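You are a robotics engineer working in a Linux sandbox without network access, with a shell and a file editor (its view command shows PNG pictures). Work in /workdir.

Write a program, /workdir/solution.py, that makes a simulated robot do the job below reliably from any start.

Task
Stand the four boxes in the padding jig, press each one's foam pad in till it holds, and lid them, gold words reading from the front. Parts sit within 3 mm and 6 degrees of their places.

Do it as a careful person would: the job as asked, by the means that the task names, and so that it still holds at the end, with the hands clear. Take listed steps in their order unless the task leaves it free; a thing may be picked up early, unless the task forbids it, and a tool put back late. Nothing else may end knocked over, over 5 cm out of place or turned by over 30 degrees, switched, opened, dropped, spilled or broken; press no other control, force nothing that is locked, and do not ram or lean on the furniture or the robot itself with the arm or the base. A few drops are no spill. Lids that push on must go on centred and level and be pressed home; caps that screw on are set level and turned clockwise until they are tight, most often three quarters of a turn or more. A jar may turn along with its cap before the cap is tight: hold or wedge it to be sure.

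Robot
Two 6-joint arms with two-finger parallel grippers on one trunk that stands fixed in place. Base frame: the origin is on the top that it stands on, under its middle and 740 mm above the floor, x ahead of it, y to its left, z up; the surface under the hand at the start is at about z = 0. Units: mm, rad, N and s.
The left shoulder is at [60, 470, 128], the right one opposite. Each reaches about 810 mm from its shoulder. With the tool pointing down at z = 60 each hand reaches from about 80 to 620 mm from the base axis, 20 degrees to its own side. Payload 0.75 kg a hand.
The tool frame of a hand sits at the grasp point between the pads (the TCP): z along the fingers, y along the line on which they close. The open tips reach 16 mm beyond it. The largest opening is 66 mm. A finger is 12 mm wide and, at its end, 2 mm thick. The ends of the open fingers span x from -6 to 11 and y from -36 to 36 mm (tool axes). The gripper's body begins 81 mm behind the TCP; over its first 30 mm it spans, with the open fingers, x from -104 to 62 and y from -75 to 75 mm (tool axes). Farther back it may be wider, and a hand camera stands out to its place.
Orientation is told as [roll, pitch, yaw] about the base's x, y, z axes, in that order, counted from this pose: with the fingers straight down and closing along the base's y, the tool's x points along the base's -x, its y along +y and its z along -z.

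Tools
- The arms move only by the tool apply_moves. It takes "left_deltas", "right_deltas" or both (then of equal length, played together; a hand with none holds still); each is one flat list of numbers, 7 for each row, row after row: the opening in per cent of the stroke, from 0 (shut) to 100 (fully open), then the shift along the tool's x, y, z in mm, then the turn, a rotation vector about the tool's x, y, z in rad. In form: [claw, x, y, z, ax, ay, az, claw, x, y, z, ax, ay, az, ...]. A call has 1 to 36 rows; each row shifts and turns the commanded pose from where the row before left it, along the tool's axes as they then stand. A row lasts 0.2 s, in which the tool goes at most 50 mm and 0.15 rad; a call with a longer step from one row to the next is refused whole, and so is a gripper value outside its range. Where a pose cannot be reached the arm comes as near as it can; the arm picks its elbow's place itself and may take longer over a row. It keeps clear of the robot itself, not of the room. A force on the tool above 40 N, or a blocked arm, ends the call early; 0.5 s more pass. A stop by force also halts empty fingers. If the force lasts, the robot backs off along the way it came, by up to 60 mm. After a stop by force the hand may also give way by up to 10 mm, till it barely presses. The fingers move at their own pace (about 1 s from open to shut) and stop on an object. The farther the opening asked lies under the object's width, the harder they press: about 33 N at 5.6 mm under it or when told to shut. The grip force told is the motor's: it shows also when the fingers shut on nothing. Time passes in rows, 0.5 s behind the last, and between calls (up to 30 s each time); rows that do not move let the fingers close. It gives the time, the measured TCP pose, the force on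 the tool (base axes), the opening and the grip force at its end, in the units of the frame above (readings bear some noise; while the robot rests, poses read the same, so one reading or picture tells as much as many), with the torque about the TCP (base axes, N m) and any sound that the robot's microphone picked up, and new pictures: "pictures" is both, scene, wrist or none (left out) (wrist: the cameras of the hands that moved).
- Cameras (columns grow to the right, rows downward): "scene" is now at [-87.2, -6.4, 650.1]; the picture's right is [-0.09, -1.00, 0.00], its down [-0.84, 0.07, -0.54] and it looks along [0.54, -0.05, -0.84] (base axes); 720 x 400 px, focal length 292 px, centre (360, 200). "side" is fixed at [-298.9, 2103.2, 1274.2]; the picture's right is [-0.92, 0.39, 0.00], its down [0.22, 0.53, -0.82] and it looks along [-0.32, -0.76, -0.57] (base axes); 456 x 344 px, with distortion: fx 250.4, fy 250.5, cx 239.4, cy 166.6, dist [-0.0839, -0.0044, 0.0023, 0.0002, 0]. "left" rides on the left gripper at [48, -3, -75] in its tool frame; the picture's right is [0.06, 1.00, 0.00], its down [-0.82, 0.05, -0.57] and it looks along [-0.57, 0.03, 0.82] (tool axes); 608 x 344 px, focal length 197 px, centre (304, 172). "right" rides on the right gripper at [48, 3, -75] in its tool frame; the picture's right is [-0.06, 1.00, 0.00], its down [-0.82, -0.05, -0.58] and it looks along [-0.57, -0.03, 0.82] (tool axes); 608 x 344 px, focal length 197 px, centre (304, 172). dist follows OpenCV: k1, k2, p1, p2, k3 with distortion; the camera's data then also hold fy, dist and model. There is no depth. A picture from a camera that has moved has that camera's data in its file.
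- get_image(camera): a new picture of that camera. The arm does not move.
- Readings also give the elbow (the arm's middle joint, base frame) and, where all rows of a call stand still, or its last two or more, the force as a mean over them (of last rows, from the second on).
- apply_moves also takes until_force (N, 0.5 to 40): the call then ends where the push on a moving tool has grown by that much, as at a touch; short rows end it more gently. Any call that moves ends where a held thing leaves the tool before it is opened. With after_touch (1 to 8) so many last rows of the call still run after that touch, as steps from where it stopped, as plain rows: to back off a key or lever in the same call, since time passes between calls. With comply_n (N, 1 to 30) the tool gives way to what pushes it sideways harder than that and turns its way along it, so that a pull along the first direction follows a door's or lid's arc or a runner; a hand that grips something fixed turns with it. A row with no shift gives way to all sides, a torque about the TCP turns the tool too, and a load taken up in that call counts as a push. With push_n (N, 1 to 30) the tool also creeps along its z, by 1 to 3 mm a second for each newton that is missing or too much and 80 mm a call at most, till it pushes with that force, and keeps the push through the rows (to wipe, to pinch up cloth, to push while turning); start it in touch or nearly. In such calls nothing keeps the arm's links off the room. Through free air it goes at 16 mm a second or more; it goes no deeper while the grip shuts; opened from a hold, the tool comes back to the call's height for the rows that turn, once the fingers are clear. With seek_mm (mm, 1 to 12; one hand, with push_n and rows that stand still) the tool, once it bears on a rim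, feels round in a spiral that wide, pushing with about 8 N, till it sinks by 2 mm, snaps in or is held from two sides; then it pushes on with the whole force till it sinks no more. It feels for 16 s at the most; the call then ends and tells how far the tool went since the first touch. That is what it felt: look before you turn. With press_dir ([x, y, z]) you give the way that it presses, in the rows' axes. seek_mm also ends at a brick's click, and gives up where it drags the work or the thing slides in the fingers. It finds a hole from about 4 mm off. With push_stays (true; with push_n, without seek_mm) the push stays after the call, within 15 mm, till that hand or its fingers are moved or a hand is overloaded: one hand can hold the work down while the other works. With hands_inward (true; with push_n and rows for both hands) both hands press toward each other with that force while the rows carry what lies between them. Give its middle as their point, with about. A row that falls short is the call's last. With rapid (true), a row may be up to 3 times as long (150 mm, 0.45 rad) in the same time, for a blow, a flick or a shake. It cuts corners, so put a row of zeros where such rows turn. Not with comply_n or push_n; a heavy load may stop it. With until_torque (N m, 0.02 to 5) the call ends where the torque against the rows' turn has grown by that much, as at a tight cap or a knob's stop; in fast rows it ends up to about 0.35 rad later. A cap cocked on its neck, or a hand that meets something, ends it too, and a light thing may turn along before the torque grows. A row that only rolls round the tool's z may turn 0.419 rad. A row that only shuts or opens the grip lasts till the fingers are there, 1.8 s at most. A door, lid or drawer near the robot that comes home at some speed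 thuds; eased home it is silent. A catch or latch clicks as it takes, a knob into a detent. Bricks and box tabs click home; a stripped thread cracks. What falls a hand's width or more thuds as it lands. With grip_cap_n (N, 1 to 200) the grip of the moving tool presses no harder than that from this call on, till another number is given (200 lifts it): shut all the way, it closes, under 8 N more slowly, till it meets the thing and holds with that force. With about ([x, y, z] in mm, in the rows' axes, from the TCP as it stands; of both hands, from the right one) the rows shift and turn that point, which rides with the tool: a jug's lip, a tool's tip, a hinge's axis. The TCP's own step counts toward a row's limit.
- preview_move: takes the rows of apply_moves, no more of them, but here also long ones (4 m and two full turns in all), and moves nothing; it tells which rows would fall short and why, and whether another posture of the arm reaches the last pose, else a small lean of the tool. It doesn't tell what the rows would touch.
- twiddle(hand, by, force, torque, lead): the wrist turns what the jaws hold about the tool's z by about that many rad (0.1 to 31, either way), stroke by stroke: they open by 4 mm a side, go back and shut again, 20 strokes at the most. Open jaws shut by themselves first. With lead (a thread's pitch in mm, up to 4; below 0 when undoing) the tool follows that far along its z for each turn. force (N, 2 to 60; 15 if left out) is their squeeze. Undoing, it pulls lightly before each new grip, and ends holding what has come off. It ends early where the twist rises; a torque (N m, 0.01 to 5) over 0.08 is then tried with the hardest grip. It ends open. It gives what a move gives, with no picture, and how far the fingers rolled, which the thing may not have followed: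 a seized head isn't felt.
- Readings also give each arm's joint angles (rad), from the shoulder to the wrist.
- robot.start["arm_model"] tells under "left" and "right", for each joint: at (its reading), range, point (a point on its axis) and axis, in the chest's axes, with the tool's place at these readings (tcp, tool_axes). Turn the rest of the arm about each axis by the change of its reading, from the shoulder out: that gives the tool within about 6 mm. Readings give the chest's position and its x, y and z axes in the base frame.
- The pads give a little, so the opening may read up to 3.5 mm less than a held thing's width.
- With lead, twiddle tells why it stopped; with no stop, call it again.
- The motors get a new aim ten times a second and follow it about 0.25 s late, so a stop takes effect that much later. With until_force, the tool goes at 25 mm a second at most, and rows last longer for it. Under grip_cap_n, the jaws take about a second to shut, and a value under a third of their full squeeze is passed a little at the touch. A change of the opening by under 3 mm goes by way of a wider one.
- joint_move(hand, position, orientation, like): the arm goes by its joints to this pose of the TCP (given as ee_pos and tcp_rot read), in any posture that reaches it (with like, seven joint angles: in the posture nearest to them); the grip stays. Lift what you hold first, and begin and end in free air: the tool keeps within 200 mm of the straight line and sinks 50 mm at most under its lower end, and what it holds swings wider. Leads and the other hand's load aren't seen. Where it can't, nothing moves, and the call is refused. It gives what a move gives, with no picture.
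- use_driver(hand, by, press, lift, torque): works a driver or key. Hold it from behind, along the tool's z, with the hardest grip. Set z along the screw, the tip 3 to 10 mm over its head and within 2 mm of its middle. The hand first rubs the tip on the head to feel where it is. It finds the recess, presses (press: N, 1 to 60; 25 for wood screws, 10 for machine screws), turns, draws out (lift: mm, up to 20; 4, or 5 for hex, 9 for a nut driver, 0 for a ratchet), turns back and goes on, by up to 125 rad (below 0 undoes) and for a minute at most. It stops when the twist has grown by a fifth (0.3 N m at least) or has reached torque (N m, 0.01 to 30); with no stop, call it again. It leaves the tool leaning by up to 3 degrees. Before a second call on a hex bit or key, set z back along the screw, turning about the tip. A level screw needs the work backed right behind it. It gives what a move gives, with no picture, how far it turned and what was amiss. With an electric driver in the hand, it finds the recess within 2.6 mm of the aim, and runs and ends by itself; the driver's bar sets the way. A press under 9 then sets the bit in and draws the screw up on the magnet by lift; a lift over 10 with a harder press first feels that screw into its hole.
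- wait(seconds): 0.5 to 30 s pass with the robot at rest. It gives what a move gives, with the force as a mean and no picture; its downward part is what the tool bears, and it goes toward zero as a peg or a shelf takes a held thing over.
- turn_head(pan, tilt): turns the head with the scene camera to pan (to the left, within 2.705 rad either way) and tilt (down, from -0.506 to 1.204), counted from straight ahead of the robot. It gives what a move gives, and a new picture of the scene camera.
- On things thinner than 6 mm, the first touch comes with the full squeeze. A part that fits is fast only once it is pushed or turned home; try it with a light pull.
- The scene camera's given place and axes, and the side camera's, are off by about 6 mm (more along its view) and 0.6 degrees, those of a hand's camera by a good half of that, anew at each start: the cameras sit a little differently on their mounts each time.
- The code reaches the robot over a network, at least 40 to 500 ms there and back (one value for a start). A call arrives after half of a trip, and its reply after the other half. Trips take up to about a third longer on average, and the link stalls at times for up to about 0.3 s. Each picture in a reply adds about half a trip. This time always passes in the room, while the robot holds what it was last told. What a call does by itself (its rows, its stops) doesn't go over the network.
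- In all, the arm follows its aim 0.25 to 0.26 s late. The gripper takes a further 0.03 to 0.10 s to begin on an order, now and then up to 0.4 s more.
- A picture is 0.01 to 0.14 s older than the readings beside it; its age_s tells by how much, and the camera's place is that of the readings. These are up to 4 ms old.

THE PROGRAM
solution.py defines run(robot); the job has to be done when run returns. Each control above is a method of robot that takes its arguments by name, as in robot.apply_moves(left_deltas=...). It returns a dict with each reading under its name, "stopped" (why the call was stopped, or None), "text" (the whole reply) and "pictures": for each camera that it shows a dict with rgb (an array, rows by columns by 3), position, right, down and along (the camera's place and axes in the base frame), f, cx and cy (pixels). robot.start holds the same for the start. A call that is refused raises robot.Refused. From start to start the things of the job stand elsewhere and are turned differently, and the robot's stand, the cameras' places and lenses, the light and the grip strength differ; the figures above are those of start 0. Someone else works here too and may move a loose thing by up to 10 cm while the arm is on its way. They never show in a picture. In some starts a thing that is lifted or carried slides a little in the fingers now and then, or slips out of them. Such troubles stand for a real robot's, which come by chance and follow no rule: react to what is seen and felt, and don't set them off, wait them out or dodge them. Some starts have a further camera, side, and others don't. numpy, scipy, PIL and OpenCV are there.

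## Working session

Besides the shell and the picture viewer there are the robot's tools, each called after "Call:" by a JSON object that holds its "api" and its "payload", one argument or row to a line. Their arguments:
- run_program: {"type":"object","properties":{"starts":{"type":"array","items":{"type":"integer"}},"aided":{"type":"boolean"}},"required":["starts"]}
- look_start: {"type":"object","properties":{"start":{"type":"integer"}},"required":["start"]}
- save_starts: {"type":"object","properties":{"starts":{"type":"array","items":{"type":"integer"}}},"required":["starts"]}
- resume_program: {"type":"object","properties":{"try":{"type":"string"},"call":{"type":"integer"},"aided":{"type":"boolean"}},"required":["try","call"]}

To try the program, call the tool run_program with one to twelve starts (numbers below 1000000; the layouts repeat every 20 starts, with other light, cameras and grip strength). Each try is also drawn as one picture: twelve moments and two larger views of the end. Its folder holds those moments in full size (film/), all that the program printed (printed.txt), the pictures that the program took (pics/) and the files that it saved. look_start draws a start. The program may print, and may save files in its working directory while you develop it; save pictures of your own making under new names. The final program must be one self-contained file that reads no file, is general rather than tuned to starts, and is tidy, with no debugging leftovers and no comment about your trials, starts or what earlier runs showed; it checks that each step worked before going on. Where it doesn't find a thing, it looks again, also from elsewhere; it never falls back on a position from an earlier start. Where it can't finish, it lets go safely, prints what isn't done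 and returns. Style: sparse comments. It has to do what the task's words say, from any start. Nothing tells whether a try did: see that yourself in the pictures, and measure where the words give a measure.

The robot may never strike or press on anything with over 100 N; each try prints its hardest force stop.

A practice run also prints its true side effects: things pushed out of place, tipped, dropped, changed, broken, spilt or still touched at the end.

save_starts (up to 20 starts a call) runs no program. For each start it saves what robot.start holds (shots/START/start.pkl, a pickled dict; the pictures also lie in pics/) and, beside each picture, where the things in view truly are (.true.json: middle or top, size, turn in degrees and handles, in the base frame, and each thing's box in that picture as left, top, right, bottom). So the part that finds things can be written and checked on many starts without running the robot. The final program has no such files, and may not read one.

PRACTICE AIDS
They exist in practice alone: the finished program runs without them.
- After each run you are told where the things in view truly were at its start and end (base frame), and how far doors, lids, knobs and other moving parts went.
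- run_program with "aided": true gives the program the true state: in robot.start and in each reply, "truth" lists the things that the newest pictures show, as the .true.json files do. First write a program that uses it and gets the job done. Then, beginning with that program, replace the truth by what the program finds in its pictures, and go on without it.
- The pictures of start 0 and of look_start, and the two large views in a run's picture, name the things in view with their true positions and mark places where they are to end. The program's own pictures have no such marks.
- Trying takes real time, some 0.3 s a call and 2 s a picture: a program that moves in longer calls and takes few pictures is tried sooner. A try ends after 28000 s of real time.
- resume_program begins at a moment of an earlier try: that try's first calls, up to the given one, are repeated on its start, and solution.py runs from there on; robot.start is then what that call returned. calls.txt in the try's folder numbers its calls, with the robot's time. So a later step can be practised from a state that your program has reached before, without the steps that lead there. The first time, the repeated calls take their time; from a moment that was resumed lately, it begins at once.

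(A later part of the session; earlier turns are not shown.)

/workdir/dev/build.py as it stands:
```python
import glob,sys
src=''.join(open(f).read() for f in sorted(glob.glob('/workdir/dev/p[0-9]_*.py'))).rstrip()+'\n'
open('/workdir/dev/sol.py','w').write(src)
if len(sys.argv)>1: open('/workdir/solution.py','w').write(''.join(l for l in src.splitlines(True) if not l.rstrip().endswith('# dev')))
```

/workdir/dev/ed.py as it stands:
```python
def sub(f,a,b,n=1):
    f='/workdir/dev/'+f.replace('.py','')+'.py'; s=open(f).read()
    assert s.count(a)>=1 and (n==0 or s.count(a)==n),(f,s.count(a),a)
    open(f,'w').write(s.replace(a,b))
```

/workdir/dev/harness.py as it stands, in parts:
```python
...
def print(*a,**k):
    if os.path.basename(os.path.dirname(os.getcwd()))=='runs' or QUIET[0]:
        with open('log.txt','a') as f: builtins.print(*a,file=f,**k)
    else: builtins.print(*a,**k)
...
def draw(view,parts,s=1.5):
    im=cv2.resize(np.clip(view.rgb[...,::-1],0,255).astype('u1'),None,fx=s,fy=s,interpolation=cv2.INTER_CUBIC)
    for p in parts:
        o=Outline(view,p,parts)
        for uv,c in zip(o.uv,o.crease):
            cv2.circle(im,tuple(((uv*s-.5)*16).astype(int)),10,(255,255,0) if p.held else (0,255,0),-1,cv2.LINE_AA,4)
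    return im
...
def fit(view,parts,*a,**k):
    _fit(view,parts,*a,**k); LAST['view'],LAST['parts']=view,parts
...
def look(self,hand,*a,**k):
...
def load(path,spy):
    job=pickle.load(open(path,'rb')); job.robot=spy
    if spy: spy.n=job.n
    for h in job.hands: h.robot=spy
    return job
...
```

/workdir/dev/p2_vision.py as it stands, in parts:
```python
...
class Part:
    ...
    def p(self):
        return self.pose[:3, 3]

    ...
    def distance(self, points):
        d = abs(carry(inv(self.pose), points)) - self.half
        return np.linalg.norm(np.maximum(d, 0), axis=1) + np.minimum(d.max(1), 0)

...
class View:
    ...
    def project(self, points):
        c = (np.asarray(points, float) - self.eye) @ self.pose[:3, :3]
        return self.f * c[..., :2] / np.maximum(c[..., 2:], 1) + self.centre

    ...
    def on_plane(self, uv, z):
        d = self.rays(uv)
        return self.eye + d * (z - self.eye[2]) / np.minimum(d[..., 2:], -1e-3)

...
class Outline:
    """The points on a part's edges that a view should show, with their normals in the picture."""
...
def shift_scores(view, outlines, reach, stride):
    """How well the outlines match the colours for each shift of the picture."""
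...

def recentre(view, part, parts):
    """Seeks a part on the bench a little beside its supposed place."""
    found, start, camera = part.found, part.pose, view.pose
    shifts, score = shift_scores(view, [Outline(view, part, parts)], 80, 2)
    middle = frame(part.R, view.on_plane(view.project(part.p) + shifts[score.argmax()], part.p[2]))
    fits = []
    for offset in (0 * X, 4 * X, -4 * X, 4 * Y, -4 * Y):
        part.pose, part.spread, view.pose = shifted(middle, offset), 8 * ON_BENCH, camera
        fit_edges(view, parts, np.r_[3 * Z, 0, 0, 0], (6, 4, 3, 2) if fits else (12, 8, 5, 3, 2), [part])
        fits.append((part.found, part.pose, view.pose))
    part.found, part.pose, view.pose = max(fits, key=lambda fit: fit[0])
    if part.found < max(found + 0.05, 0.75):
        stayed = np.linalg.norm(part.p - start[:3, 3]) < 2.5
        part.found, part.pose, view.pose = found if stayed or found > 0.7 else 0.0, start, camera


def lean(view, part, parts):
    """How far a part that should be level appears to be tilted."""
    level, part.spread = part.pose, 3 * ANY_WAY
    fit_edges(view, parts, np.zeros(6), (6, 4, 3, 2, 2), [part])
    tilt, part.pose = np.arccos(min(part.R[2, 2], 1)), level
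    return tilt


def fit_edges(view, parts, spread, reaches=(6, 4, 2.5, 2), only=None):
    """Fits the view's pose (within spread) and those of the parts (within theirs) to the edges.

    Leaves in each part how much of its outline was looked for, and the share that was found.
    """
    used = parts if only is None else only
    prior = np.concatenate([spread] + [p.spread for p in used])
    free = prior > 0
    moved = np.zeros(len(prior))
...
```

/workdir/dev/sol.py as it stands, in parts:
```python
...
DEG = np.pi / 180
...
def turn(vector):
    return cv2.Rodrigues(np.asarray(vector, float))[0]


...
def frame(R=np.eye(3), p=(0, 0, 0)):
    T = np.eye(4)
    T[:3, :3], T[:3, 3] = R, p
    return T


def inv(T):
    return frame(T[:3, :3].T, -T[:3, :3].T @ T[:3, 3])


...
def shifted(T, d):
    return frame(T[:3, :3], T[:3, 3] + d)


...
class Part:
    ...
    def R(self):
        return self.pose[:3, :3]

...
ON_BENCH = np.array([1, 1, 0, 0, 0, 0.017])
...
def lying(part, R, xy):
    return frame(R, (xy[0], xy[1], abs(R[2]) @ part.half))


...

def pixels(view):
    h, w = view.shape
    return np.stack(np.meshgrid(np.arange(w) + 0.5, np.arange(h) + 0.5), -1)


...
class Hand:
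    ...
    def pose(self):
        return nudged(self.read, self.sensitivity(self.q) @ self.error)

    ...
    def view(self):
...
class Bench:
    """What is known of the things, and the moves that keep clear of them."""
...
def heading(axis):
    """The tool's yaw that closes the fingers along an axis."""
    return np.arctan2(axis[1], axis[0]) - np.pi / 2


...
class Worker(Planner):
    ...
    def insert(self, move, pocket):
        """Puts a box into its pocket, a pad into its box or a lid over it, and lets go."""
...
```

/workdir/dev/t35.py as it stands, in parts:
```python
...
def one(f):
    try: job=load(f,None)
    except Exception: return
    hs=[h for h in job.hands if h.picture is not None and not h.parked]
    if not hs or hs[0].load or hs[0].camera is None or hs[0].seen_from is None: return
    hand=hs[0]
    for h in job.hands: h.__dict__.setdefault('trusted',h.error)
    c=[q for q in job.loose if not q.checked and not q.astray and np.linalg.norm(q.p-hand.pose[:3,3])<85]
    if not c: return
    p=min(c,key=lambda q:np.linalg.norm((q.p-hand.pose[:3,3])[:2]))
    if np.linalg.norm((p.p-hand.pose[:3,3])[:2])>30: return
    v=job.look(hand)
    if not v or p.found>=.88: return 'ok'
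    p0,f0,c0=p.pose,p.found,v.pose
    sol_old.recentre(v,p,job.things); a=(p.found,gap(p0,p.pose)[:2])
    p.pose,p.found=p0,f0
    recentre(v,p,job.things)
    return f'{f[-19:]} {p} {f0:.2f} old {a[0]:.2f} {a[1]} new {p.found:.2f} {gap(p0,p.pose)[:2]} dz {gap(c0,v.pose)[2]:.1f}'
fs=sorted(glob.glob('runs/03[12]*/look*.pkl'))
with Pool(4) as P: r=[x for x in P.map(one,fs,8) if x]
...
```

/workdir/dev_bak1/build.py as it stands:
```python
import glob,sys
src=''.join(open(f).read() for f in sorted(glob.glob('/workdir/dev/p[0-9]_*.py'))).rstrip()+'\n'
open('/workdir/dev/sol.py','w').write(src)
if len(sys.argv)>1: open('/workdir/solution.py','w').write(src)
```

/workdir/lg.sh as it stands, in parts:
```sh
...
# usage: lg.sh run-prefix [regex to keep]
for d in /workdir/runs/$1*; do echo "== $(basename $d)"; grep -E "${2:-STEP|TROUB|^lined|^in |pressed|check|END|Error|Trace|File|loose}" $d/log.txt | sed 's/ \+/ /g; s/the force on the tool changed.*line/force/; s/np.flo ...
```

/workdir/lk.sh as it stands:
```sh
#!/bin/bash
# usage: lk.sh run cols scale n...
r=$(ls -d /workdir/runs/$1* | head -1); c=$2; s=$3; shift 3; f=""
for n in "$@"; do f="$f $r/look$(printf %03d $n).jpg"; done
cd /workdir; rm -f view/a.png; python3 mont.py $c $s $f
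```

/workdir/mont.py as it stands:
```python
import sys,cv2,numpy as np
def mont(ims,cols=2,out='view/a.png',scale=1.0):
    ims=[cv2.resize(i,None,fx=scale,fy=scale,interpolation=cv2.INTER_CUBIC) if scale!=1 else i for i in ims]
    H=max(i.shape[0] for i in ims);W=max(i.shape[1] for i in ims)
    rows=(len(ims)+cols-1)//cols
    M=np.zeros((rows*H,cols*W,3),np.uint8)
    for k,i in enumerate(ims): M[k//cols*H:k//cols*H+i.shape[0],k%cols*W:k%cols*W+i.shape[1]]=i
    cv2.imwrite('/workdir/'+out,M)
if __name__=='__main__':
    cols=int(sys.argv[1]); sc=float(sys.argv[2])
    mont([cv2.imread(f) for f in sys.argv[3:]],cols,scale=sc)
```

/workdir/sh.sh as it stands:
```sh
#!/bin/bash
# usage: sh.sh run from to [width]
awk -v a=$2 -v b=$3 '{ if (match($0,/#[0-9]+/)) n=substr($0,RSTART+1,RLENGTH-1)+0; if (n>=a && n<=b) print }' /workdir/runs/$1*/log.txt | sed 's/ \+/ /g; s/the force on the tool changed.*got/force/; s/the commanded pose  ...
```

```bash
cd /workdir && python3 - <<'E'
import sys,re; sys.path.insert(0,'dev')
from ed import sub
s=open('dev/p2_vision.py').read()
a=s.index('def recentre'); b=s.index('def fit_edges')
lean=s[s.index('def lean'):b]
open('dev/p2_vision.py','w').write(s[:a]+s[b:])
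new='''def recentre(view, part, parts):
    """Seeks a part on the bench a little beside its supposed place; a box may also lie on another face."""
    found, start, camera = part.found, part.pose, view.pose
    fits = []
    for axis in (0 * X, X, Y, Z)[:4 if part.kind == 'box' else 1]:
        part.pose, view.pose = lying(part, start[:3, :3] @ turn(axis * np.pi / 2), start[:3, 3]), camera
        shifts, score = shift_scores(view, [Outline(view, part, parts)], 80, 2)
        middle = frame(part.R, view.on_plane(view.project(part.p) + shifts[score.argmax()], part.p[2]))
        for offset in (0 * X, 4 * X, -4 * X, 4 * Y, -4 * Y):
            part.pose, part.spread, view.pose = shifted(middle, offset), 8 * ON_BENCH, camera
            fit_edges(view, parts, np.r_[3 * Z, 0, 0, 0], (6, 4, 3, 2) if offset.any() else (12, 8, 5, 3, 2), [part])
            fits.append((part.found - 0.1 * axis.any(), part.pose, view.pose))
    part.found, part.pose, view.pose = max(fits, key=lambda fit: fit[0])
    if part.found < max(found + 0.05, 0.75):
        stayed = np.linalg.norm(part.p - start[:3, 3]) < 2.5
        part.found, part.pose, view.pose = found if stayed or found > 0.7 else 0.0, start, camera


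'''
sub('p4_find','def pixels(view):',new+lean+'def pixels(view):')
E
python3 dev/build.py; sed -i 's/dz {gap(c0,v.pose)\[2\]:.1f}/dz {gap(c0,v.pose)[2]:.1f} {"FLIP" if abs(gap(p0,p.pose)[3:]).max()>1 else ""}/; s/runs\/03\[12\]/runs\/03[012]/' dev/t35.py; time python3 dev/t35.py | grep -E "box|^[0-9]"
```

```text
499
start31/look016.pkl ring box 0.51 old 0.90 [-1.65 -0.77] new 0.95 [-1.68 -0.81] dz 0.7 
start31/look021.pkl ring box 0.52 old 0.96 [-0.71 -0.7 ] new 0.95 [-0.49 -0.75] dz 1.6 
start33/look015.pkl ring box 0.00 old 0.95 [50.66 15.9 ] new 0.96 [51.42 15.77] dz 1.9 
start33/look117.pkl earring box 0.16 old 0.80 [-8.56  1.91] new 0.80 [-8.54  1.94] dz -0.1 
start34/look073.pkl earring box 0.86 old 0.93 [ 0.09 -0.02] new 0.93 [ 0.13 -0.05] dz -0.3 
start35/look037.pkl ring box 0.87 old 0.87 [0. 0.] new 0.87 [0. 0.] dz 0.0 
start35/look049.pkl ring box 0.87 old 0.87 [0. 0.] new 0.87 [0. 0.] dz 0.0 
start35/look062.pkl ring box 0.86 old 0.86 [0. 0.] new 0.86 [0. 0.] dz 0.0 
start36/look081.pkl earring box 0.87 old 0.94 [0.07 0.73] new 0.95 [-0.03  0.77] dz 0.2 
start36/look122.pkl earring box 0.01 old 0.00 [0. 0.] new 0.00 [0. 0.] dz 0.0 
start48/look096.pkl earring box 0.05 old 0.00 [0. 0.] new 0.00 [0. 0.] dz 0.0 
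start39/look015.pkl ring box 0.73 old 0.99 [0.19 0.88] new 0.99 [0.41 0.56] dz -0.2 
start40/look128.pkl earring box 0.01 old 0.96 [-26.14  16.84] new 0.96 [-26.52  17.49] dz 1.8 
start42/look111.pkl earring box 0.14 old 0.00 [0. 0.] new 0.80 [13.83 -3.33] dz -2.3 
start43/look016.pkl ring box 0.84 old 0.84 [0. 0.] new 0.84 [0. 0.] dz 0.0 
start43/look128.pkl earring box 0.08 old 0.00 [0. 0.] new 0.94 [-9.44 35.69] dz -1.7 
start45/look093.pkl earring box 0.25 old 0.77 [-39.67 -18.44] new 0.76 [-39.7  -18.49] dz 0.2 
start46/look077.pkl earring box 0.87 old 0.97 [ 0.29 -0.03] new 0.98 [ 0.36 -0.19] dz -0.6 
start46/look117.pkl earring box 0.27 old 0.95 [-39.67 -16.77] new 0.95 [-39.64 -16.72] dz -0.2 
start47/look103.pkl earring box 0.24 old 0.93 [-13.4  -11.73] new 0.99 [-13.06 -11.31] dz -2.7 
start49/look029.pkl ring box 0.34 old 0.00 [0. 0.] new 0.88 [ 5.07 10.85] dz -1.1 FLIP
start49/look034.pkl ring box 0.33 old 0.00 [0. 0.] new 0.87 [3.23 9.75] dz -1.2 FLIP
start49/look112.pkl earring box 0.29 old 0.93 [-39.48 -19.96] new 0.93 [-39.53 -19.97] dz 0.2 
start55/look018.pkl ring box 0.84 old 0.84 [0. 0.] new 0.84 [0. 0.] dz 0.0 
start55/look038.pkl ring box 0.86 old 0.86 [0. 0.] new 0.86 [0. 0.] dz 0.0 
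start55/look050.pkl ring box 0.83 old 0.83 [0. 0.] new 0.83 [0. 0.] dz 0.0 
start55/look559.pkl ring box 0.09 old 0.00 [0. 0.] new 0.00 [0. 0.] dz 0.0 
start55/look017.pkl ring box 0.87 old 0.94 [-0.02  0.03] new 0.94 [-0.04 -0.02] dz 0.2 
start55/look034.pkl ring box 0.88 old 0.88 [0. 0.] new 0.88 [0. 0.] dz 0.0 
start55/look045.pkl ring box 0.84 old 0.84 [0. 0.] new 0.84 [0. 0.] dz 0.0 
start55/look058.pkl ring box 0.88 old 0.88 [0. 0.] new 0.88 [0. 0.] dz 0.0 
start56/look053.pkl ring box 0.09 old 0.97 [31.04 45.34] new 0.98 [31.06 45.67] dz 1.2 
start56/look064.pkl ring box 0.67 old 0.97 [1.51 0.19] new 0.97 [1.49 0.15] dz -0.2 
start58/look015.pkl ring box 0.87 old 0.94 [0.1  0.01] new 0.87 [0. 0.] dz 0.0 
start58/look028.pkl ring box 0.70 old 0.70 [0. 0.] new 0.90 [4.04 6.86] dz -14.2 FLIP
start58/look035.pkl ring box 0.70 old 0.70 [0. 0.] new 0.90 [4.13 6.84] dz -15.0 FLIP
start60/look092.pkl earring box 0.11 old 0.95 [-25.37  26.38] new 0.98 [-25.12  26.06] dz -1.0 
start61/look016.pkl ring box 0.00 old 0.00 [0. 0.] new 0.00 [0. 0.] dz 0.0 
start61/look021.pkl ring box 0.51 old 0.00 [0. 0.] new 0.92 [-5.16 -3.18] dz -7.2 
start61/look084.pkl ring box 0.51 old 0.51 [0. 0.] new 0.92 [-4.65 -2.65] dz -6.8 
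start61/look150.pkl earring box 0.82 old 0.89 [-6.33 -0.24] new 1.00 [-6.26 -0.08] dz -2.1 
start61/look162.pkl earring box 0.00 old 0.00 [0. 0.] new 0.83 [-14.75  35.46] dz -1.8 
start62/look113.pkl earring box 0.06 old 0.80 [-40.45   4.63] new 0.95 [-40.42   4.87] dz -2.4 
start63/look030.pkl ring box 0.34 old 0.00 [0. 0.] new 0.90 [-1.81 11.08] dz 2.4 FLIP
start63/look035.pkl ring box 0.34 old 0.00 [0. 0.] new 0.89 [-0.37  6.37] dz 4.4 FLIP
start63/look058.pkl ring box 0.00 old 1.00 [17.69 -1.75] new 1.00 [18.06 -1.91] dz 0.8 
start63/look069.pkl ring box 0.52 old 0.95 [1.69 2.26] new 0.95 [1.67 2.33] dz -0.3 
start63/look126.pkl earring box 0.12 old 0.80 [-14.41  33.88] new 0.95 [-14.25  33.  ] dz -1.7 
start64/look016.pkl ring box 0.50 old 0.95 [-1.51  0.53] new 0.95 [-1.48  0.45] dz 0.9 
start64/look041.pkl ring box 0.85 old 0.85 [0. 0.] new 0.97 [-0.02 -2.24] dz 4.6 
start65/look015.pkl ring box 0.86 old 0.86 [0. 0.] new 0.86 [0. 0.] dz 0.0 
start65/look057.pkl ring box 0.87 old 0.87 [0. 0.] new 0.87 [0. 0.] dz 0.0 
start65/look074.pkl earring box 0.58 old 0.83 [ 1.84 -1.62] new 0.92 [ 2.65 -1.07] dz -1.5 
start65/look100.pkl earring box 0.06 old 0.84 [-37.6   -7.87] new 0.85 [-37.58  -7.85] dz -0.1 
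start66/look016.pkl ring box 0.84 old 0.99 [ 0.33 -0.18] new 0.99 [ 0.38 -0.27] dz -0.3 
start66/look068.pkl earring box 0.00 old 0.00 [0. 0.] new 0.00 [0. 0.] dz 0.0 
start66/look114.pkl earring box 0.07 old 0.89 [-39.    -8.04] new 0.94 [-38.72  -7.85] dz -1.4 
real	1m16.927s
user	2m27.330s
sys	0m2.266s
```

```bash
cd /workdir && grep -n -E "STEP|Trouble|^in |^lined" runs/032_start60/log.txt | sed 's/ \+/ /g; s/np.float64//g' | sed -E 's/([0-9]\.[0-9][0-9])[0-9]+/\1/g' | sed -n '/earring.*pad/,/lid/p' | cut -c1-150 | head -60
```

```text
188:STEP (('earring', 45, 39.5), 'pad') call 158
199:lined earring pad [-0.11 -1.16 0.27 -0. 0. 0. ]
202:in earring pad [-0.75 -0.28 19.83] depth 5.95
215:STEP (('earring', -45, 39.5), 'pad') call 187
228:lined earring pad [-1.1 -0.43 1.52 -0. 0. 0.01]
231:in earring pad [-0.08 -1.91 24.17] depth 1.53
234:in earring pad [ 1.47 -3.98 26.18] depth -0.79
238:lined earring pad [ 0.68 0.64 -0.72 0. -0. 0. ]
241:in earring pad [ 0.04 0.44 24.85] depth 0.85
244:in earring pad [-0.43 0.44 24.86] depth 0.90
248:lined earring pad [ 0.02 0.3 0.77 0. -0. 0. ]
251:in earring pad [ 1.32 -0.25 25.75] depth 0.13
256:lined earring pad [ 0.06 -0.01 -0.42 0. 0. -0.01]
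259:in earring pad [-0.95 -1.36 25.74] depth -0.00
263:lined earring pad [ 0.34 -0.04 -0.53 0. -0.01 0.01]
266:in earring pad [ 0.98 -0.77 25.55] depth 0.26
270:lined earring pad [ 0.23 -0.17 0.41 0. -0. -0. ]
273:in earring pad [ 0.95 -2.52 26.13] depth -0.45
275:Trouble: the earring pad would not go in.
286:STEP (('earring', -45, 39.5), 'pad') call 261
299:lined earring pad [ 0.77 -0.18 -4.64 -0. 0.02 -0. ]
302:in earring pad [ 0.4 -2.14 25.04] depth 0.35
306:lined earring pad [ 0.09 0.63 -2.23 0. -0.01 -0. ]
309:in earring pad [ 1.52 -1.02 24.87] depth 0.51
314:lined earring pad [ 0.21 -0.49 -1.2 0. 0. -0. ]
317:in earring pad [ 2.75 -2.02 25.49] depth 0.30
321:lined earring pad [-0.28 0.66 -0.71 0. -0. 0. ]
324:in earring pad [ 0.83 -1.96 25.05] depth 0.44
328:lined earring pad [ 0.5 0. -1.3 -0. -0. 0. ]
331:in earring pad [ 1.49 -1.04 24.5 ] depth 0.63
335:lined earring pad [ 0.71 -0.09 0.3 0.01 -0.01 0.01]
338:in earring pad [ 1.4 -1.45 24.93] depth 0.33
340:Trouble: the earring pad would not go in.
353:STEP (('earring', -45, 39.5), 'pad') call 329
365:lined earring pad [-0.34 -0.67 1.22 -0.01 -0. -0. ]
368:in earring pad [-0.6 -0.53 19.24] depth 6.61
381:STEP (('ring', 45, -52.3), 'lid') call 354
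```

```bash
cd /workdir && ./sh.sh 032_start60 196 236 260 | grep -v lift; grep -n "^TRUTH" runs/032_start60/log.txt | sed -n 1,8p | cut -c1-200; ls runs/032_start60/look2[0-9]*.jpg | tr -d '\n' | sed 's/runs.032_start60.look//g; s/.jpg/ /g'
```

```text
 look#196 l UNSURE at [387.25 305.93 46.74] d [0. 0. 0.] [0. 0. 0.] | jig:1.00/23 epad*:1.00/72 | grip [ 2.14 0.04 16.76] [ 0.02 0.13 -0.09]
 look#197 l at [321.45 70.51 79.51] d [-5.58 -4.97 1.12] [-1. -0.86 0.03] | jig:0.84/96 epad*:0.77/74 rbox:0.33/37 ebox:0.67/94 ebox:1.00/18 epad:1.00/32 | grip [ 1.96 -0.03 16.73] [ 0.01 0.17 -0.03]
 second look 0.53 0.88
 look#200 l at [364.56 75.72 64.86] d [ 5.18 -0.26 -0.67] [ 0.24 -0.33 0.37] | jig:1.00/160 epad*:0.98/56 rbox:0.88/12 rbox:0.83/79 ebox:0.92/63 rpad:0.00/16 epad:1.00/22 | grip [ 2.23 -0.01 20.63] [ 0. 0.18 -0.05]
 look#202 l at [358.17 76.29 69.62] d [ 0.11 0.12 -0.26] [-0.01 0.03 0.06] | jig:1.00/117 epad*:0.98/57 rbox:1.00/9 rbox:0.80/75 ebox:0.90/72 ebox:0.88/25 rpad:0.28/22 epad:0.96/27 | grip [ 2.37 0.04 21.04] [-0. 0.63 -0.09]
 look#206 l at [358.77 75.31 72.12] d [-0.37 0.02 -0.21] [ 0.02 -0.05 0.07] | jig:1.00/119 epad*:0.99/57 rbox:0.95/10 rbox:0.76/72 ebox:0.89/72 ebox:0.76/25 rpad:0.28/22 epad:1.00/27 | grip [ 2.35 0.05 21.07] [-0. 0.66 -0.09]
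lined earring pad [-1.1 -0.43 1.52 -0. 0. 0.01]
 #207 left {'until_force': 7} pos [357.2, 79.2, 55.0] F [0.4, -1.0, 4.4] w 44.5 7.8 STOP row 7 (left hand): force 
 look#207 l at [358.42 72.29 58.3 ] d [ 0.25 -0.1 0.42] [ 0.1 -0.04 -0.05] | jig:1.00/102 epad*:0.90/55 rbox:0.89/13 rbox:0.82/87 ebox:0.93/67 ebox:0.94/46 rpad:0.24/22 epad:1.00/25 | grip [ 2.91 -0.5 15.1 ] [-0.01 0.22 -0.02]
in earring pad [-0.08 -1.91 24.17] depth 1.53
 #208 left {'until_force': 7} pos [358.8, 77.2, 55.7] F [2.0, -1.4, 2.1] w 44.6 8.6 
 look#208 l at [359.67 70.22 58.82] d [-0.33 -0.05 -0.15] [ 0.02 -0.04 -0.02] | jig:1.00/114 epad*:0.92/55 rbox:0.79/16 rbox:0.90/84 ebox:0.91/66 ebox:1.00/19 rpad:0.06/18 epad:1.00/24 | grip [ 3.08 -0.6 13.64] [-0. 0.37 -0.15]
in earring pad [ 1.47 -3.98 26.18] depth -0.79
 look#211 l at [329.79 73.44 75.84] d [-0.59 -0.06 0.61] [-0.06 0.03 -0.12] | jig:1.00/75 epad*:0.98/57 rbox:0.84/32 ebox:0.94/81 ebox:1.00/15 rpad:0.00/17 epad:1.00/36 | grip [ 1.36 0.04 15.15] [-0. -0.3 -0.04]
 look#216 l at [360.36 75.23 64.05] d [ 0.61 0.07 -0.94] [ 0.11 -0. 0.07] | jig:1.00/132 epad*:0.99/55 rbox:0.95/10 rbox:0.88/76 ebox:0.91/67 rpad:0.26/22 epad:1.00/25 | grip [ 1.66 0.05 15.28] [-0. -0.12 -0.06]
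lined earring pad [ 0.68 0.64 -0.72 0. -0. 0. ]
 #217 left {'until_force': 7} pos [359.0, 82.4, 55.5] F [-0.6, 0.2, 1.1] w 44.5 7.9 STOP row 4 (left hand): force 
 look#217 l at [360.01 75.08 58.63] d [-0.06 -0.34 0.09] [-0.06 0.02 0.01] | jig:1.00/121 epad*:0.98/53 rbox:0.96/12 rbox:0.88/82 ebox:0.91/65 rpad:0.24/22 epad:1.00/24 | grip [ 1.27 0.06 14.79] [-0. -0.58 -0.02]
in earring pad [ 0.04 0.44 24.85] depth 0.85
 #218 left {'until_force': 7} pos [358.2, 82.4, 55.5] F [0.2, -0.2, 1.4] w 44.5 7.9 
 look#218 l at [359.42 75.02 58.73] d [ 0.21 -0.06 0.1 ] [ 0.09 -0.07 0.04] | jig:0.98/116 epad*:0.92/54 rbox:0.96/12 rbox:0.92/81 ebox:0.89/66 rpad:0.24/22 epad:1.00/24 | grip [ 1.4 0.06 14.88] [-0. -0.33 -0.05]
in earring pad [-0.43 0.44 24.86] depth 0.90
 look#221 l at [329.26 75.74 78.58] d [-0.95 0.25 0.39] [-0.09 0.12 -0.09] | jig:1.00/82 epad*:0.96/56 rbox:0.82/30 ebox:0.94/87 ebox:0.94/17 epad:1.00/36 | grip [ 1.27 0.07 14.89] [-0.01 -0.44 -0.05]
 look#226 l at [360.67 74.9 65.13] d [ 0.3 -0.15 -0.7 ] [-0.03 0.06 0.14] | jig:1.00/136 epad*:0.92/56 rbox:1.00/11 rbox:0.89/75 ebox:0.93/67 rpad:0.26/22 epad:0.96/25 | grip [ 1.52 0.06 14.88] [-0. -0.36 -0.05]
lined earring pad [ 0.02 0.3 0.77 0. -0. 0. ]
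 #227 left {'until_force': 7} pos [359.9, 81.7, 55.7] F [-0.9, 0.5, 1.0] w 44.5 8.3 STOP row 5 (left hand): force 
 look#227 l at [360.95 74.35 59. ] d [ 0.17 -0.03 0.08] [ 0.09 -0.03 0.09] | jig:1.00/132 epad*:1.00/54 rbox:0.96/12 rbox:0.91/82 ebox:0.89/65 rpad:0.24/22 epad:1.00/24 | grip [ 1.54 0.03 14.27] [-0.01 -0.59 -0.01]
in earring pad [ 1.32 -0.25 25.75] depth 0.13
 look#230 l at [328.47 73.61 77.97] d [-0.85 0.38 0.01] [-0.01 0.08 -0.16] | jig:1.00/98 epad*:0.98/56 rbox:0.82/30 ebox:0.92/89 ebox:1.00/18 epad:1.00/36 | grip [ 1.2 0.06 14.39] [-0.01 -0.56 -0.05]
 look#232 l at [359.89 74.14 63.91] d [ 0.8 -0.19 -0.22] [-0. -0.11 0.12] | jig:1.00/129 epad*:0.98/56 rbox:0.92/12 rbox:0.81/75 ebox:0.90/67 rpad:0.26/22 epad:1.00/25 | grip [ 1.62 0.05 14.44] [-0. -0.36 -0.04]
30:TRUTH [([268.0, -5.0, 26.0], -90.0, 0), ([235.0, 388.0, 17.0], -81.0, 180)] mine [267.55 -12.52  26.  ]
73:TRUTH [([268.0, -5.0, 26.0], -90.0, 0), ([268.0, 86.0, 26.0], 0.0, 0)] mine [268.38  77.78  26.  ]
94:TRUTH [([361.0, -6.0, 23.0], -90.0, 0), ([365.0, 413.0, 25.0], 113.0, 90)] mine [360.2  -13.16  23.  ]
126:TRUTH [([361.0, -6.0, 23.0], -90.0, 0), ([360.0, 85.0, 23.0], 90.0, 0)] mine [361.05  76.61  23.  ]
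152:TRUTH [([185.0, 234.0, 9.0], -121.0, 0), ([269.0, -6.0, 20.0], -90.0, 0)] mine [267.27 -12.44  20.  ]
186:TRUTH [([269.0, 85.0, 20.0], -89.0, 0), ([269.0, -6.0, 20.0], -90.0, 0)] mine [269.18  77.85  20.  ]
213:TRUTH [([387.0, 314.0, 8.0], 30.0, 0), ([361.0, -6.0, 19.0], -90.0, 0)] mine [360.   -13.69  19.  ]
379:TRUTH [([361.0, 84.0, 19.0], 90.0, 0), ([361.0, -6.0, 19.0], -90.0, 0)] mine [360.24  76.75  19.  ]
200 202 206 207 208 211 216 217 218 221 226 227 230 232 238 239 241 243 244 246 249 250 253 262 263 265 268 269 274 277 278 281 285 286 289 291 293 294 297 299 
```

```bash
cd /workdir && ./lk.sh 032_start60 2 0.72 216 217 227 244; cat dev/p1_base.py | sed -n 1,30p; ./sh.sh 032_start60 262 300 260 | grep -E "look|^in|lined" | cut -c1-260 | tail -14;  ./sh.sh 032_start60 329 345 260 | grep -E "look|^in|lined" | cut -c1-260
```

```text
"""Stands four jewellery boxes in their jig, presses in the pads and puts on the lids."""
from contextlib import suppress
from itertools import product

import cv2
import numpy as np
from scipy.spatial.transform import Rotation

X, Y, Z = np.eye(3)
DEG = np.pi / 180
DOWN = np.diag([-1.0, 1.0, -1.0])

# Width, length, height. A lid's words stand upright toward its +y.
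SIZES = {
    ('ring', 'box'): (50, 50, 34), ('earring', 'box'): (50, 80, 28),
    ('ring', 'pad'): (45, 45, 18), ('earring', 'pad'): (45, 75, 16),
    ('ring', 'lid'): (55.3, 55.3, 20), ('earring', 'lid'): (55.3, 85.3, 16),
    ('', 'jig'): (190, 194.2, 17),
}
POCKETS = [('earring', -45, 39.5), ('earring', 45, 39.5), ('ring', -45, -52.3), ('ring', 45, -52.3)]
POCKET_PLAY = 4.3
POCKET_DEPTH = 8.0
WALL = 2.0


def unit(v):
    return v / np.linalg.norm(v, axis=-1, keepdims=True)


def turn(vector):
lined earring pad [ 0.09 0.63 -2.23 0. -0.01 -0. ]
 look#286 l at [358.44 74.94 63.77] d [ 0.14 0.17 -0.12] [-0.05 0.01 0.01] | jig:1.00/114 epad*:0.97/55 rbox:0.89/13 rbox:0.84/81 ebox:0.93/68 rpad:0.26/22 epad:1.00/25 | grip [ 3.38 0.08 19.86] [-0.01 -0.19 0.19]
in earring pad [ 1.52 -1.02 24.87] depth 0.51
 look#289 l at [327.66 74.34 83.37] d [-0.86 0.03 0.25] [-0.14 0.06 -0.19] | jig:1.00/99 epad*:0.96/56 rbox:0.79/31 ebox:0.93/94 ebox:0.88/17 rpad:0.03/16 epad:0.97/37 | grip [ 2.83 0.2 20.35] [-0. 0.45 0.06]
 look#291 l at [360.61 74.42 69.68] d [ 0.72 0.06 -0.36] [ 0.14 -0.02 0.17] | jig:1.00/131 epad*:0.99/55 rbox:0.82/13 rbox:0.76/76 ebox:0.91/68 rpad:0.27/21 epad:1.00/25 | grip [ 2.94 0.19 20.33] [-0.01 0.46 0.07]
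 look#293 l at [359.76 74.29 68.56] d [-0.16 -0.14 -0.42] [0.06 0.04 0. ] | jig:1.00/125 epad*:0.99/55 rbox:0.89/12 rbox:0.80/77 ebox:0.90/69 rpad:0.28/22 epad:1.00/26 | grip [ 2.91 0.17 20.25] [-0. 0.35 0.09]
lined earring pad [ 0.21 -0.49 -1.2 0. 0. -0. ]
 look#294 l at [359.02 73.83 63.67] d [ 0.15 -0.15 0.12] [-0.06 0.02 0.01] | jig:1.00/117 epad*:0.86/58 rbox:0.89/13 rbox:0.81/81 ebox:0.90/67 rpad:0.26/22 epad:1.00/25 | grip [ 4. -0.13 19.14] [-0.01 0.21 0.16]
in earring pad [ 2.75 -2.02 25.49] depth 0.30
 look#297 l at [326.75 74.38 83.64] d [0.25 0.07 0.52] [ 0.02 0.05 -0.05] | jig:1.00/100 epad*:0.97/56 rbox:0.75/30 ebox:0.93/97 ebox:0.93/15 rpad:0.00/11 epad:1.00/48 | grip [ 2.79 0.2 20.22] [-0.01 0.53 0.01]
 look#299 l at [357.72 75.48 69.09] d [-0.45 0.17 -0.82] [ 0.11 -0.03 -0.04] | jig:1.00/117 epad*:0.99/55 rbox:0.96/11 rbox:0.80/75 ebox:0.90/71 rpad:0.29/22 epad:0.96/27 | grip [ 2.78 0.19 20.28] [-0.01 0.65 0.01]
lined earring pad [-0.28 0.66 -0.71 0. -0. 0. ]
 look#300 l at [357.63 73.83 62.17] d [ 0.01 -0.12 0. ] [0.02 0.06 0.05] | jig:1.00/108 epad*:0.82/58 rbox:0.86/13 rbox:0.83/83 ebox:0.93/69 ebox:0.93/14 rpad:0.27/22 epad:1.00/25 | grip [ 3.42 -0.27 18.1 ] [-0.01 -0.23 0.05]
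in earring pad [ 0.83 -1.96 25.05] depth 0.44
 look#329 l at [240.8 124.6 167.72] d [ 0.2 -7.9 7.72] [ 1.06 0.55 -3.47] | jig:1.00/85 rlid:0.91/45 epad:1.00/43 rbox:0.65/43 rbox:0.93/55 ebox:0.73/8 ebox:0.97/60 rpad:1.00/11 rpad:0.94/11
 look#330 l at [291.45 225.07 70.15] d [ 0.04 4.84 -3.31] [-0.69 0.16 -0.56] | jig:1.00/36 epad:1.00/89 rbox:0.78/59
 look#332 l at [288.13 218.59 40.18] d [-0.83 -0.41 -0.63] [-0.13 -0.01 -0.1 ] | jig:1.00/31 epad:1.00/96
 look#334 l at [290.57 219.61 40.69] d [-0.26 0.63 -0.58] [ 0.04 -0.14 0.01] | jig:1.00/31 epad:1.00/95 rbox:0.92/12
 look#337 l at [288.76 218.91 47.95] d [ 0.06 -0.21 0.4 ] [-0.09 -0.04 -0.01] | jig:0.94/34 epad*:1.00/74 rbox:0.71/24 | grip [ 0.23 0.04 16.65] [ 0.01 0.5 -0.03]
 look#339 l at [329.41 74.87 78.28] d [ 0.41 -1.48 -0.7 ] [ 0.36 -0.65 0.45] | jig:1.00/99 epad*:0.95/60 rbox:0.81/31 ebox:0.96/87 ebox:0.95/19 epad:1.00/36 | grip [ 0.06 0.05 16.78] [ 0. 0.59 -0.04]
 look#342 l at [361.19 77.68 63.9 ] d [ 1.36 -0.32 -1.08] [0.06 0.19 0.16] | jig:1.00/133 epad*:0.98/56 rbox:0.73/75 ebox:0.87/69 rpad:0.30/21 epad:1.00/26 | grip [ 0.48 0.04 16.73] [-0. 0.55 -0.04]
 look#345 l at [359.86 77.13 67.47] d [-0.03 -0.16 -0.22] [-0.03 0.07 0.01] | jig:1.00/126 epad*:0.93/59 rbox:0.71/72 ebox:0.92/71 rpad:0.27/21 epad:1.00/27 | grip [ 0. 0.04 16.75] [ 0. 0.55 -0.04]
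lined earring pad [-0.34 -0.67 1.22 -0.01 -0. -0. ]
```

View /workdir/view/a.png

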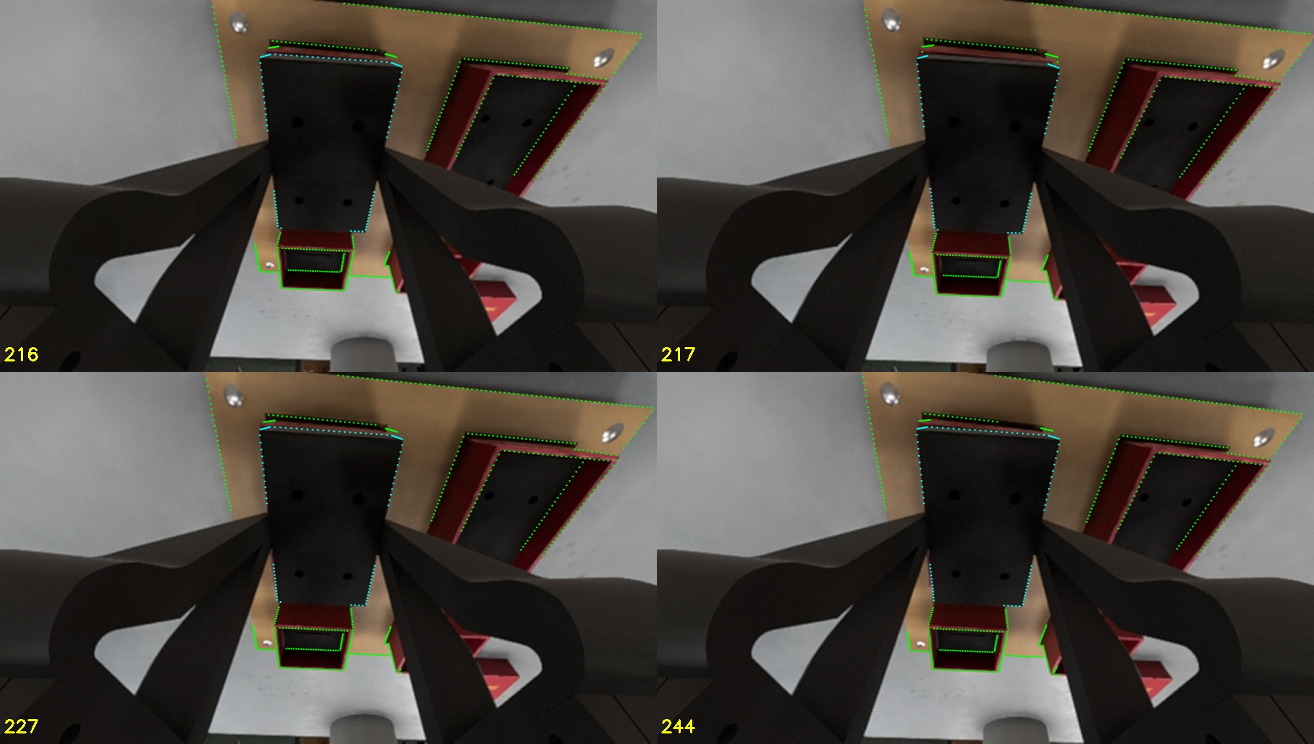

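```bash
cd /workdir && cat > dev/t37.py <<'E'
import sys,glob,re; sys.path.insert(0,'/workdir/dev')
from harness import *
import harness
sol.Bench.look=harness._look
ims=[]
for f in sorted(glob.glob('runs/032_start60/look*.pkl')):
    n=int(f[-7:-4])
    if not 190<n<352: continue
    job=load(f,None); b=job.filled[('earring',-45,39.5),'box']; h=job.hands[0]
    if h.picture is None or not h.load or job.jig.distance([h.pose[:3,3]*(1,1,0)])[0]>0: continue
    v=job.look(h)
    g=inv(job.jig.pose)
    print(n,'box',(g@b.pose)[:2,3],round(heading((g@b.pose)[:3,0])/DEG,1),'pad',(g@h.load.pose)[:3,3],round(heading((g@h.load.pose)[:3,0])/DEG,1),'tilt',h.load.R[:2,2]/DEG,'w',h.width)
    if n in (211,221,339,345):
        ims.append(draw(v,[b,h.load],3)[60:560,650:1310])
cv2.imwrite('view/a.png',np.vstack([np.hstack(ims[:2]),np.hstack(ims[2:])]))
E
python3 dev/t37.py
```

```text
197 box [-44.    39.54] -89.1 pad [-38.09   2.56  54.31] -89.0 tilt [-1.01  0.61] w 44.5
  second look 0.53 0.88
200 box [-44.    39.54] -89.1 pad [-43.71  45.75  35.73] -88.8 tilt [-0.45  0.04] w 44.5
202 box [-43.72  40.37] -88.6 pad [-44.14  39.26  40.06] -89.0 tilt [-0.25  0.15] w 44.5
206 box [-43.72  40.75] -89.1 pad [-43.15  39.69  42.51] -88.6 tilt [0.12 0.2 ] w 44.5
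207 box [-42.56  40.15] -89.0 pad [-40.65  40.08  34.67] -89.1 tilt [0.23 0.38] w 44.5
208 box [-42.56  40.15] -89.0 pad [-38.59  41.64  36.68] -88.7 tilt [-0.42  0.89] w 44.6
211 box [-42.56  40.15] -89.0 pad [-41.27   9.92  52.17] -88.8 tilt [ 0.69 -0.34] w 44.5
216 box [-42.56  40.15] -89.0 pad [-43.14  40.97  40.28] -88.9 tilt [-0.19 -0.04] w 44.5
217 box [-42.56  40.15] -89.0 pad [-43.    40.19  35.35] -88.7 tilt [ 0.41 -0.08] w 44.5
218 box [-42.56  40.15] -89.0 pad [-42.99  39.72  35.36] -88.5 tilt [ 0.2  -0.29] w 44.5
221 box [-42.56  40.15] -89.0 pad [-43.49   9.49  55.2 ] -89.1 tilt [ 0.05 -0.16] w 44.5
226 box [-42.56  40.15] -89.0 pad [-42.8   41.22  41.77] -88.8 tilt [-0.24 -0.03] w 44.5
227 box [-42.56  40.15] -89.0 pad [-42.32  41.48  36.25] -88.9 tilt [ 0.08 -0.16] w 44.5
230 box [-42.56  40.15] -89.0 pad [-41.34   8.7   55.09] -89.3 tilt [-0.02 -0.11] w 44.5
232 box [-42.56  40.15] -89.0 pad [-42.06  40.52  40.99] -88.8 tilt [-0.18 -0.09] w 44.5
238 box [-42.42  40.26] -88.4 pad [-42.36  39.44  40.57] -89.0 tilt [ 0.24 -0.18] w 44.5
239 box [-42.62  40.32] -88.2 pad [-41.25  39.37  36.24] -89.1 tilt [0.32 0.15] w 44.5
241 box [-42.62  40.32] -88.2 pad [-43.03   9.52  55.22] -88.2 tilt [0.37 0.13] w 44.5
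243 box [-42.62  40.32] -88.2 pad [-43.43  40.83  40.48] -87.9 tilt [-0.38 -0.08] w 44.5
244 box [-42.62  40.32] -88.2 pad [-41.85  41.3   36.05] -88.1 tilt [0.15 0.21] w 44.5
246 box [-42.62  40.32] -88.2 pad [-41.22   9.21  52.43] -88.1 tilt [0.39 0.05] w 44.5
249 box [-42.62  40.32] -88.2 pad [-41.5   40.65  41.41] -88.5 tilt [-0.05 -0.13] w 44.5
250 box [-42.62  40.32] -88.2 pad [-40.1   41.28  36.63] -88.3 tilt [-0.41  0.13] w 44.5
269 box [-44.    38.95] -89.0 pad [-40.45  10.38  53.52] -88.4 tilt [ 1.03 -0.08] w 44.5
274 box [-44.    38.95] -89.0 pad [-42.47  41.89  40.62] -88.2 tilt [ 0.11 -0.13] w 44.5
277 box [-44.    38.95] -89.0 pad [-42.37  40.59  36.26] -88.4 tilt [1.31 0.14] w 44.5
278 box [-44.    38.95] -89.0 pad [-41.86  39.36  35.54] -88.5 tilt [0.78 0.25] w 44.5
281 box [-44.    38.95] -89.0 pad [-42.46   8.56  55.22] -88.1 tilt [0.07 0.11] w 44.5
285 box [-44.    38.95] -89.0 pad [-43.32  40.52  38.79] -88.2 tilt [-0.31 -0.21] w 44.5
286 box [-44.    38.95] -89.0 pad [-42.99  40.48  35.37] -88.0 tilt [ 0.79 -0.23] w 44.5
289 box [-44.    38.95] -89.0 pad [-42.04   9.38  54.52] -88.2 tilt [-0.5  -0.18] w 44.5
291 box [-44.    38.95] -89.0 pad [-42.3   42.29  40.83] -88.1 tilt [-0.06 -0.15] w 44.5
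293 box [-44.    38.95] -89.0 pad [-42.19  41.37  39.79] -88.4 tilt [ 0.15 -0.2 ] w 44.5
294 box [-44.    38.95] -89.0 pad [-41.99  41.71  35.99] -88.4 tilt [ 0.3  -0.01] w 44.5
297 box [-44.    38.95] -89.0 pad [-41.99   8.39  54.91] -88.3 tilt [-0.46  0.02] w 44.5
299 box [-44.    38.95] -89.0 pad [-43.29  39.2   40.29] -88.2 tilt [-0.18 -0.05] w 44.5
300 box [-44.    38.95] -89.0 pad [-42.05  39.79  35.55] -88.2 tilt [0.63 0.24] w 44.6
303 box [-44.    38.95] -89.0 pad [-41.86   9.33  54.98] -88.4 tilt [-0.13  0.04] w 44.6
307 box [-44.    38.95] -89.0 pad [-43.5   40.85  39.7 ] -88.1 tilt [-0.11  0.09] w 44.5
308 box [-44.    38.95] -89.0 pad [-42.97  40.45  35.  ] -88.1 tilt [1.2  0.24] w 44.5
311 box [-44.    38.95] -89.0 pad [-40.03   9.4   53.95] -88.2 tilt [0.31 0.28] w 44.5
313 box [-44.    38.95] -89.0 pad [-41.77  41.2   41.33] -87.8 tilt [-0.5  -0.33] w 44.5
314 box [-44.    38.95] -89.0 pad [-42.56  40.36  35.43] -87.5 tilt [ 0.87 -0.42] w 44.5
339 box [-45.68  38.89] -89.6 pad [-42.78   8.41  53.01] -269.5 tilt [-0.83 -0.69] w 44.5
342 box [-45.68  38.89] -89.6 pad [-45.54  40.31  38.67] -269.5 tilt [0.19 0.07] w 44.5
345 box [-45.68  38.89] -89.6 pad [-44.92  38.59  42.22] -269.7 tilt [-0.1   0.29] w 44.5
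346 box [-45.29  39.09] -89.8 pad [-44.76  38.5   29.74] -269.7 tilt [-0.12  0.18] w 44.5
```

View /workdir/view/a.png

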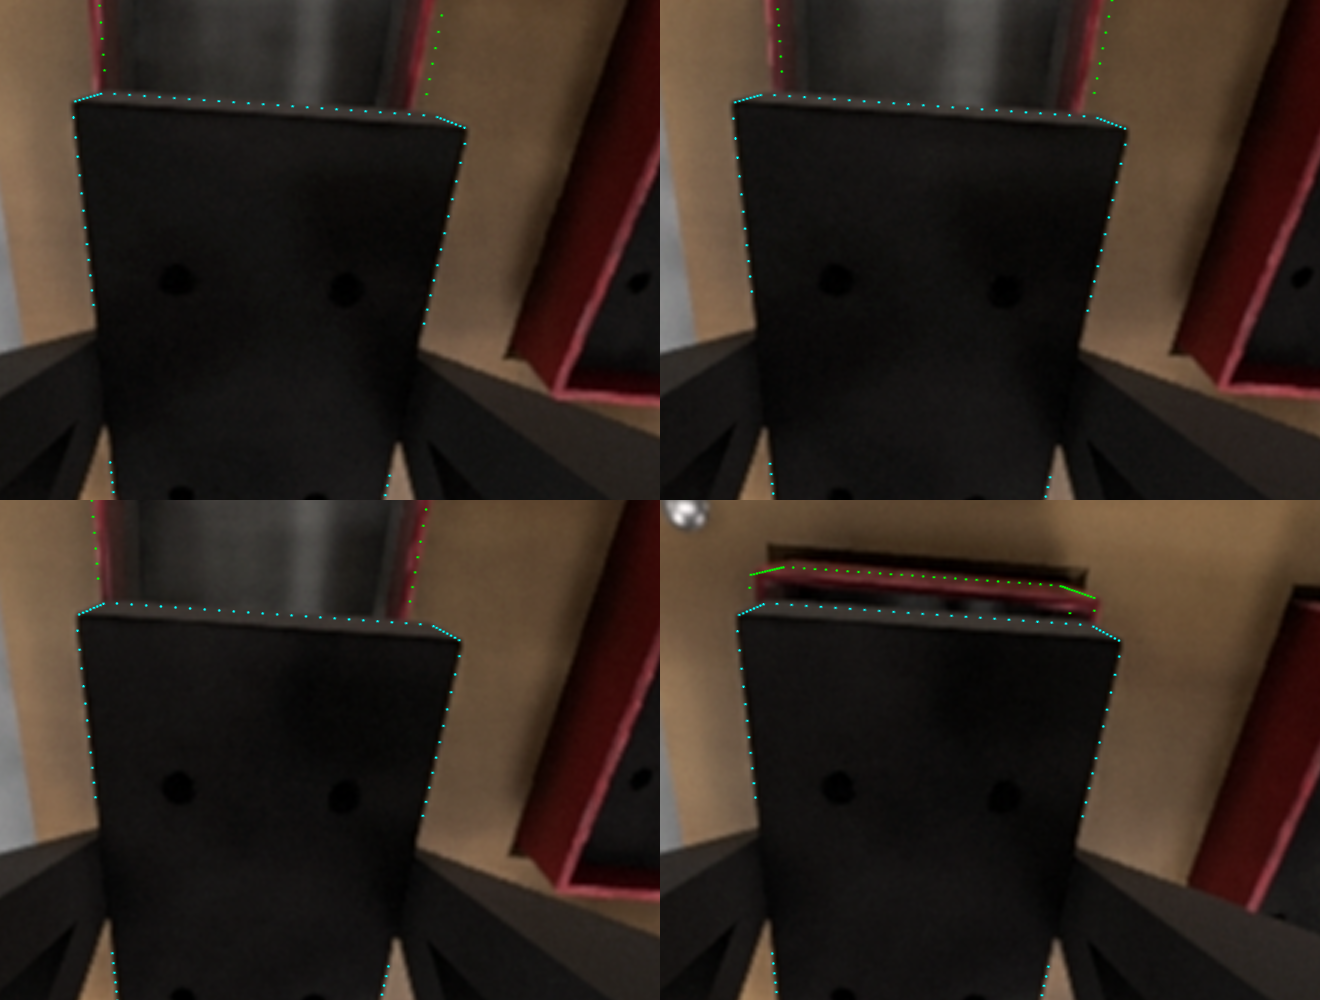

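```bash
cd /workdir && python3 - <<'E'
import glob,re,collections
c=collections.Counter()
for f in glob.glob('runs/03[012]*/log.txt'):
    first=False
    for l in open(f):
        m=re.match(r"STEP \(\('(\w+)'.*'(\w+)'\)",l)
        if m: key=m.groups(); n=0; last=None
        if l.startswith('lined'): n+=1
        if l.startswith('The ') and 'in its place' in l: c[key,min(n,3)]+=1
for k in sorted(c): print(k,c[k])
E
```

```text
(('earring', 'box'), 1) 59
(('earring', 'box'), 3) 1
(('earring', 'lid'), 0) 1
(('earring', 'lid'), 1) 56
(('earring', 'lid'), 2) 1
(('earring', 'pad'), 1) 53
(('earring', 'pad'), 2) 5
(('ring', 'box'), 1) 55
(('ring', 'box'), 2) 5
(('ring', 'lid'), 1) 56
(('ring', 'lid'), 2) 2
(('ring', 'pad'), 0) 1
(('ring', 'pad'), 1) 57
```

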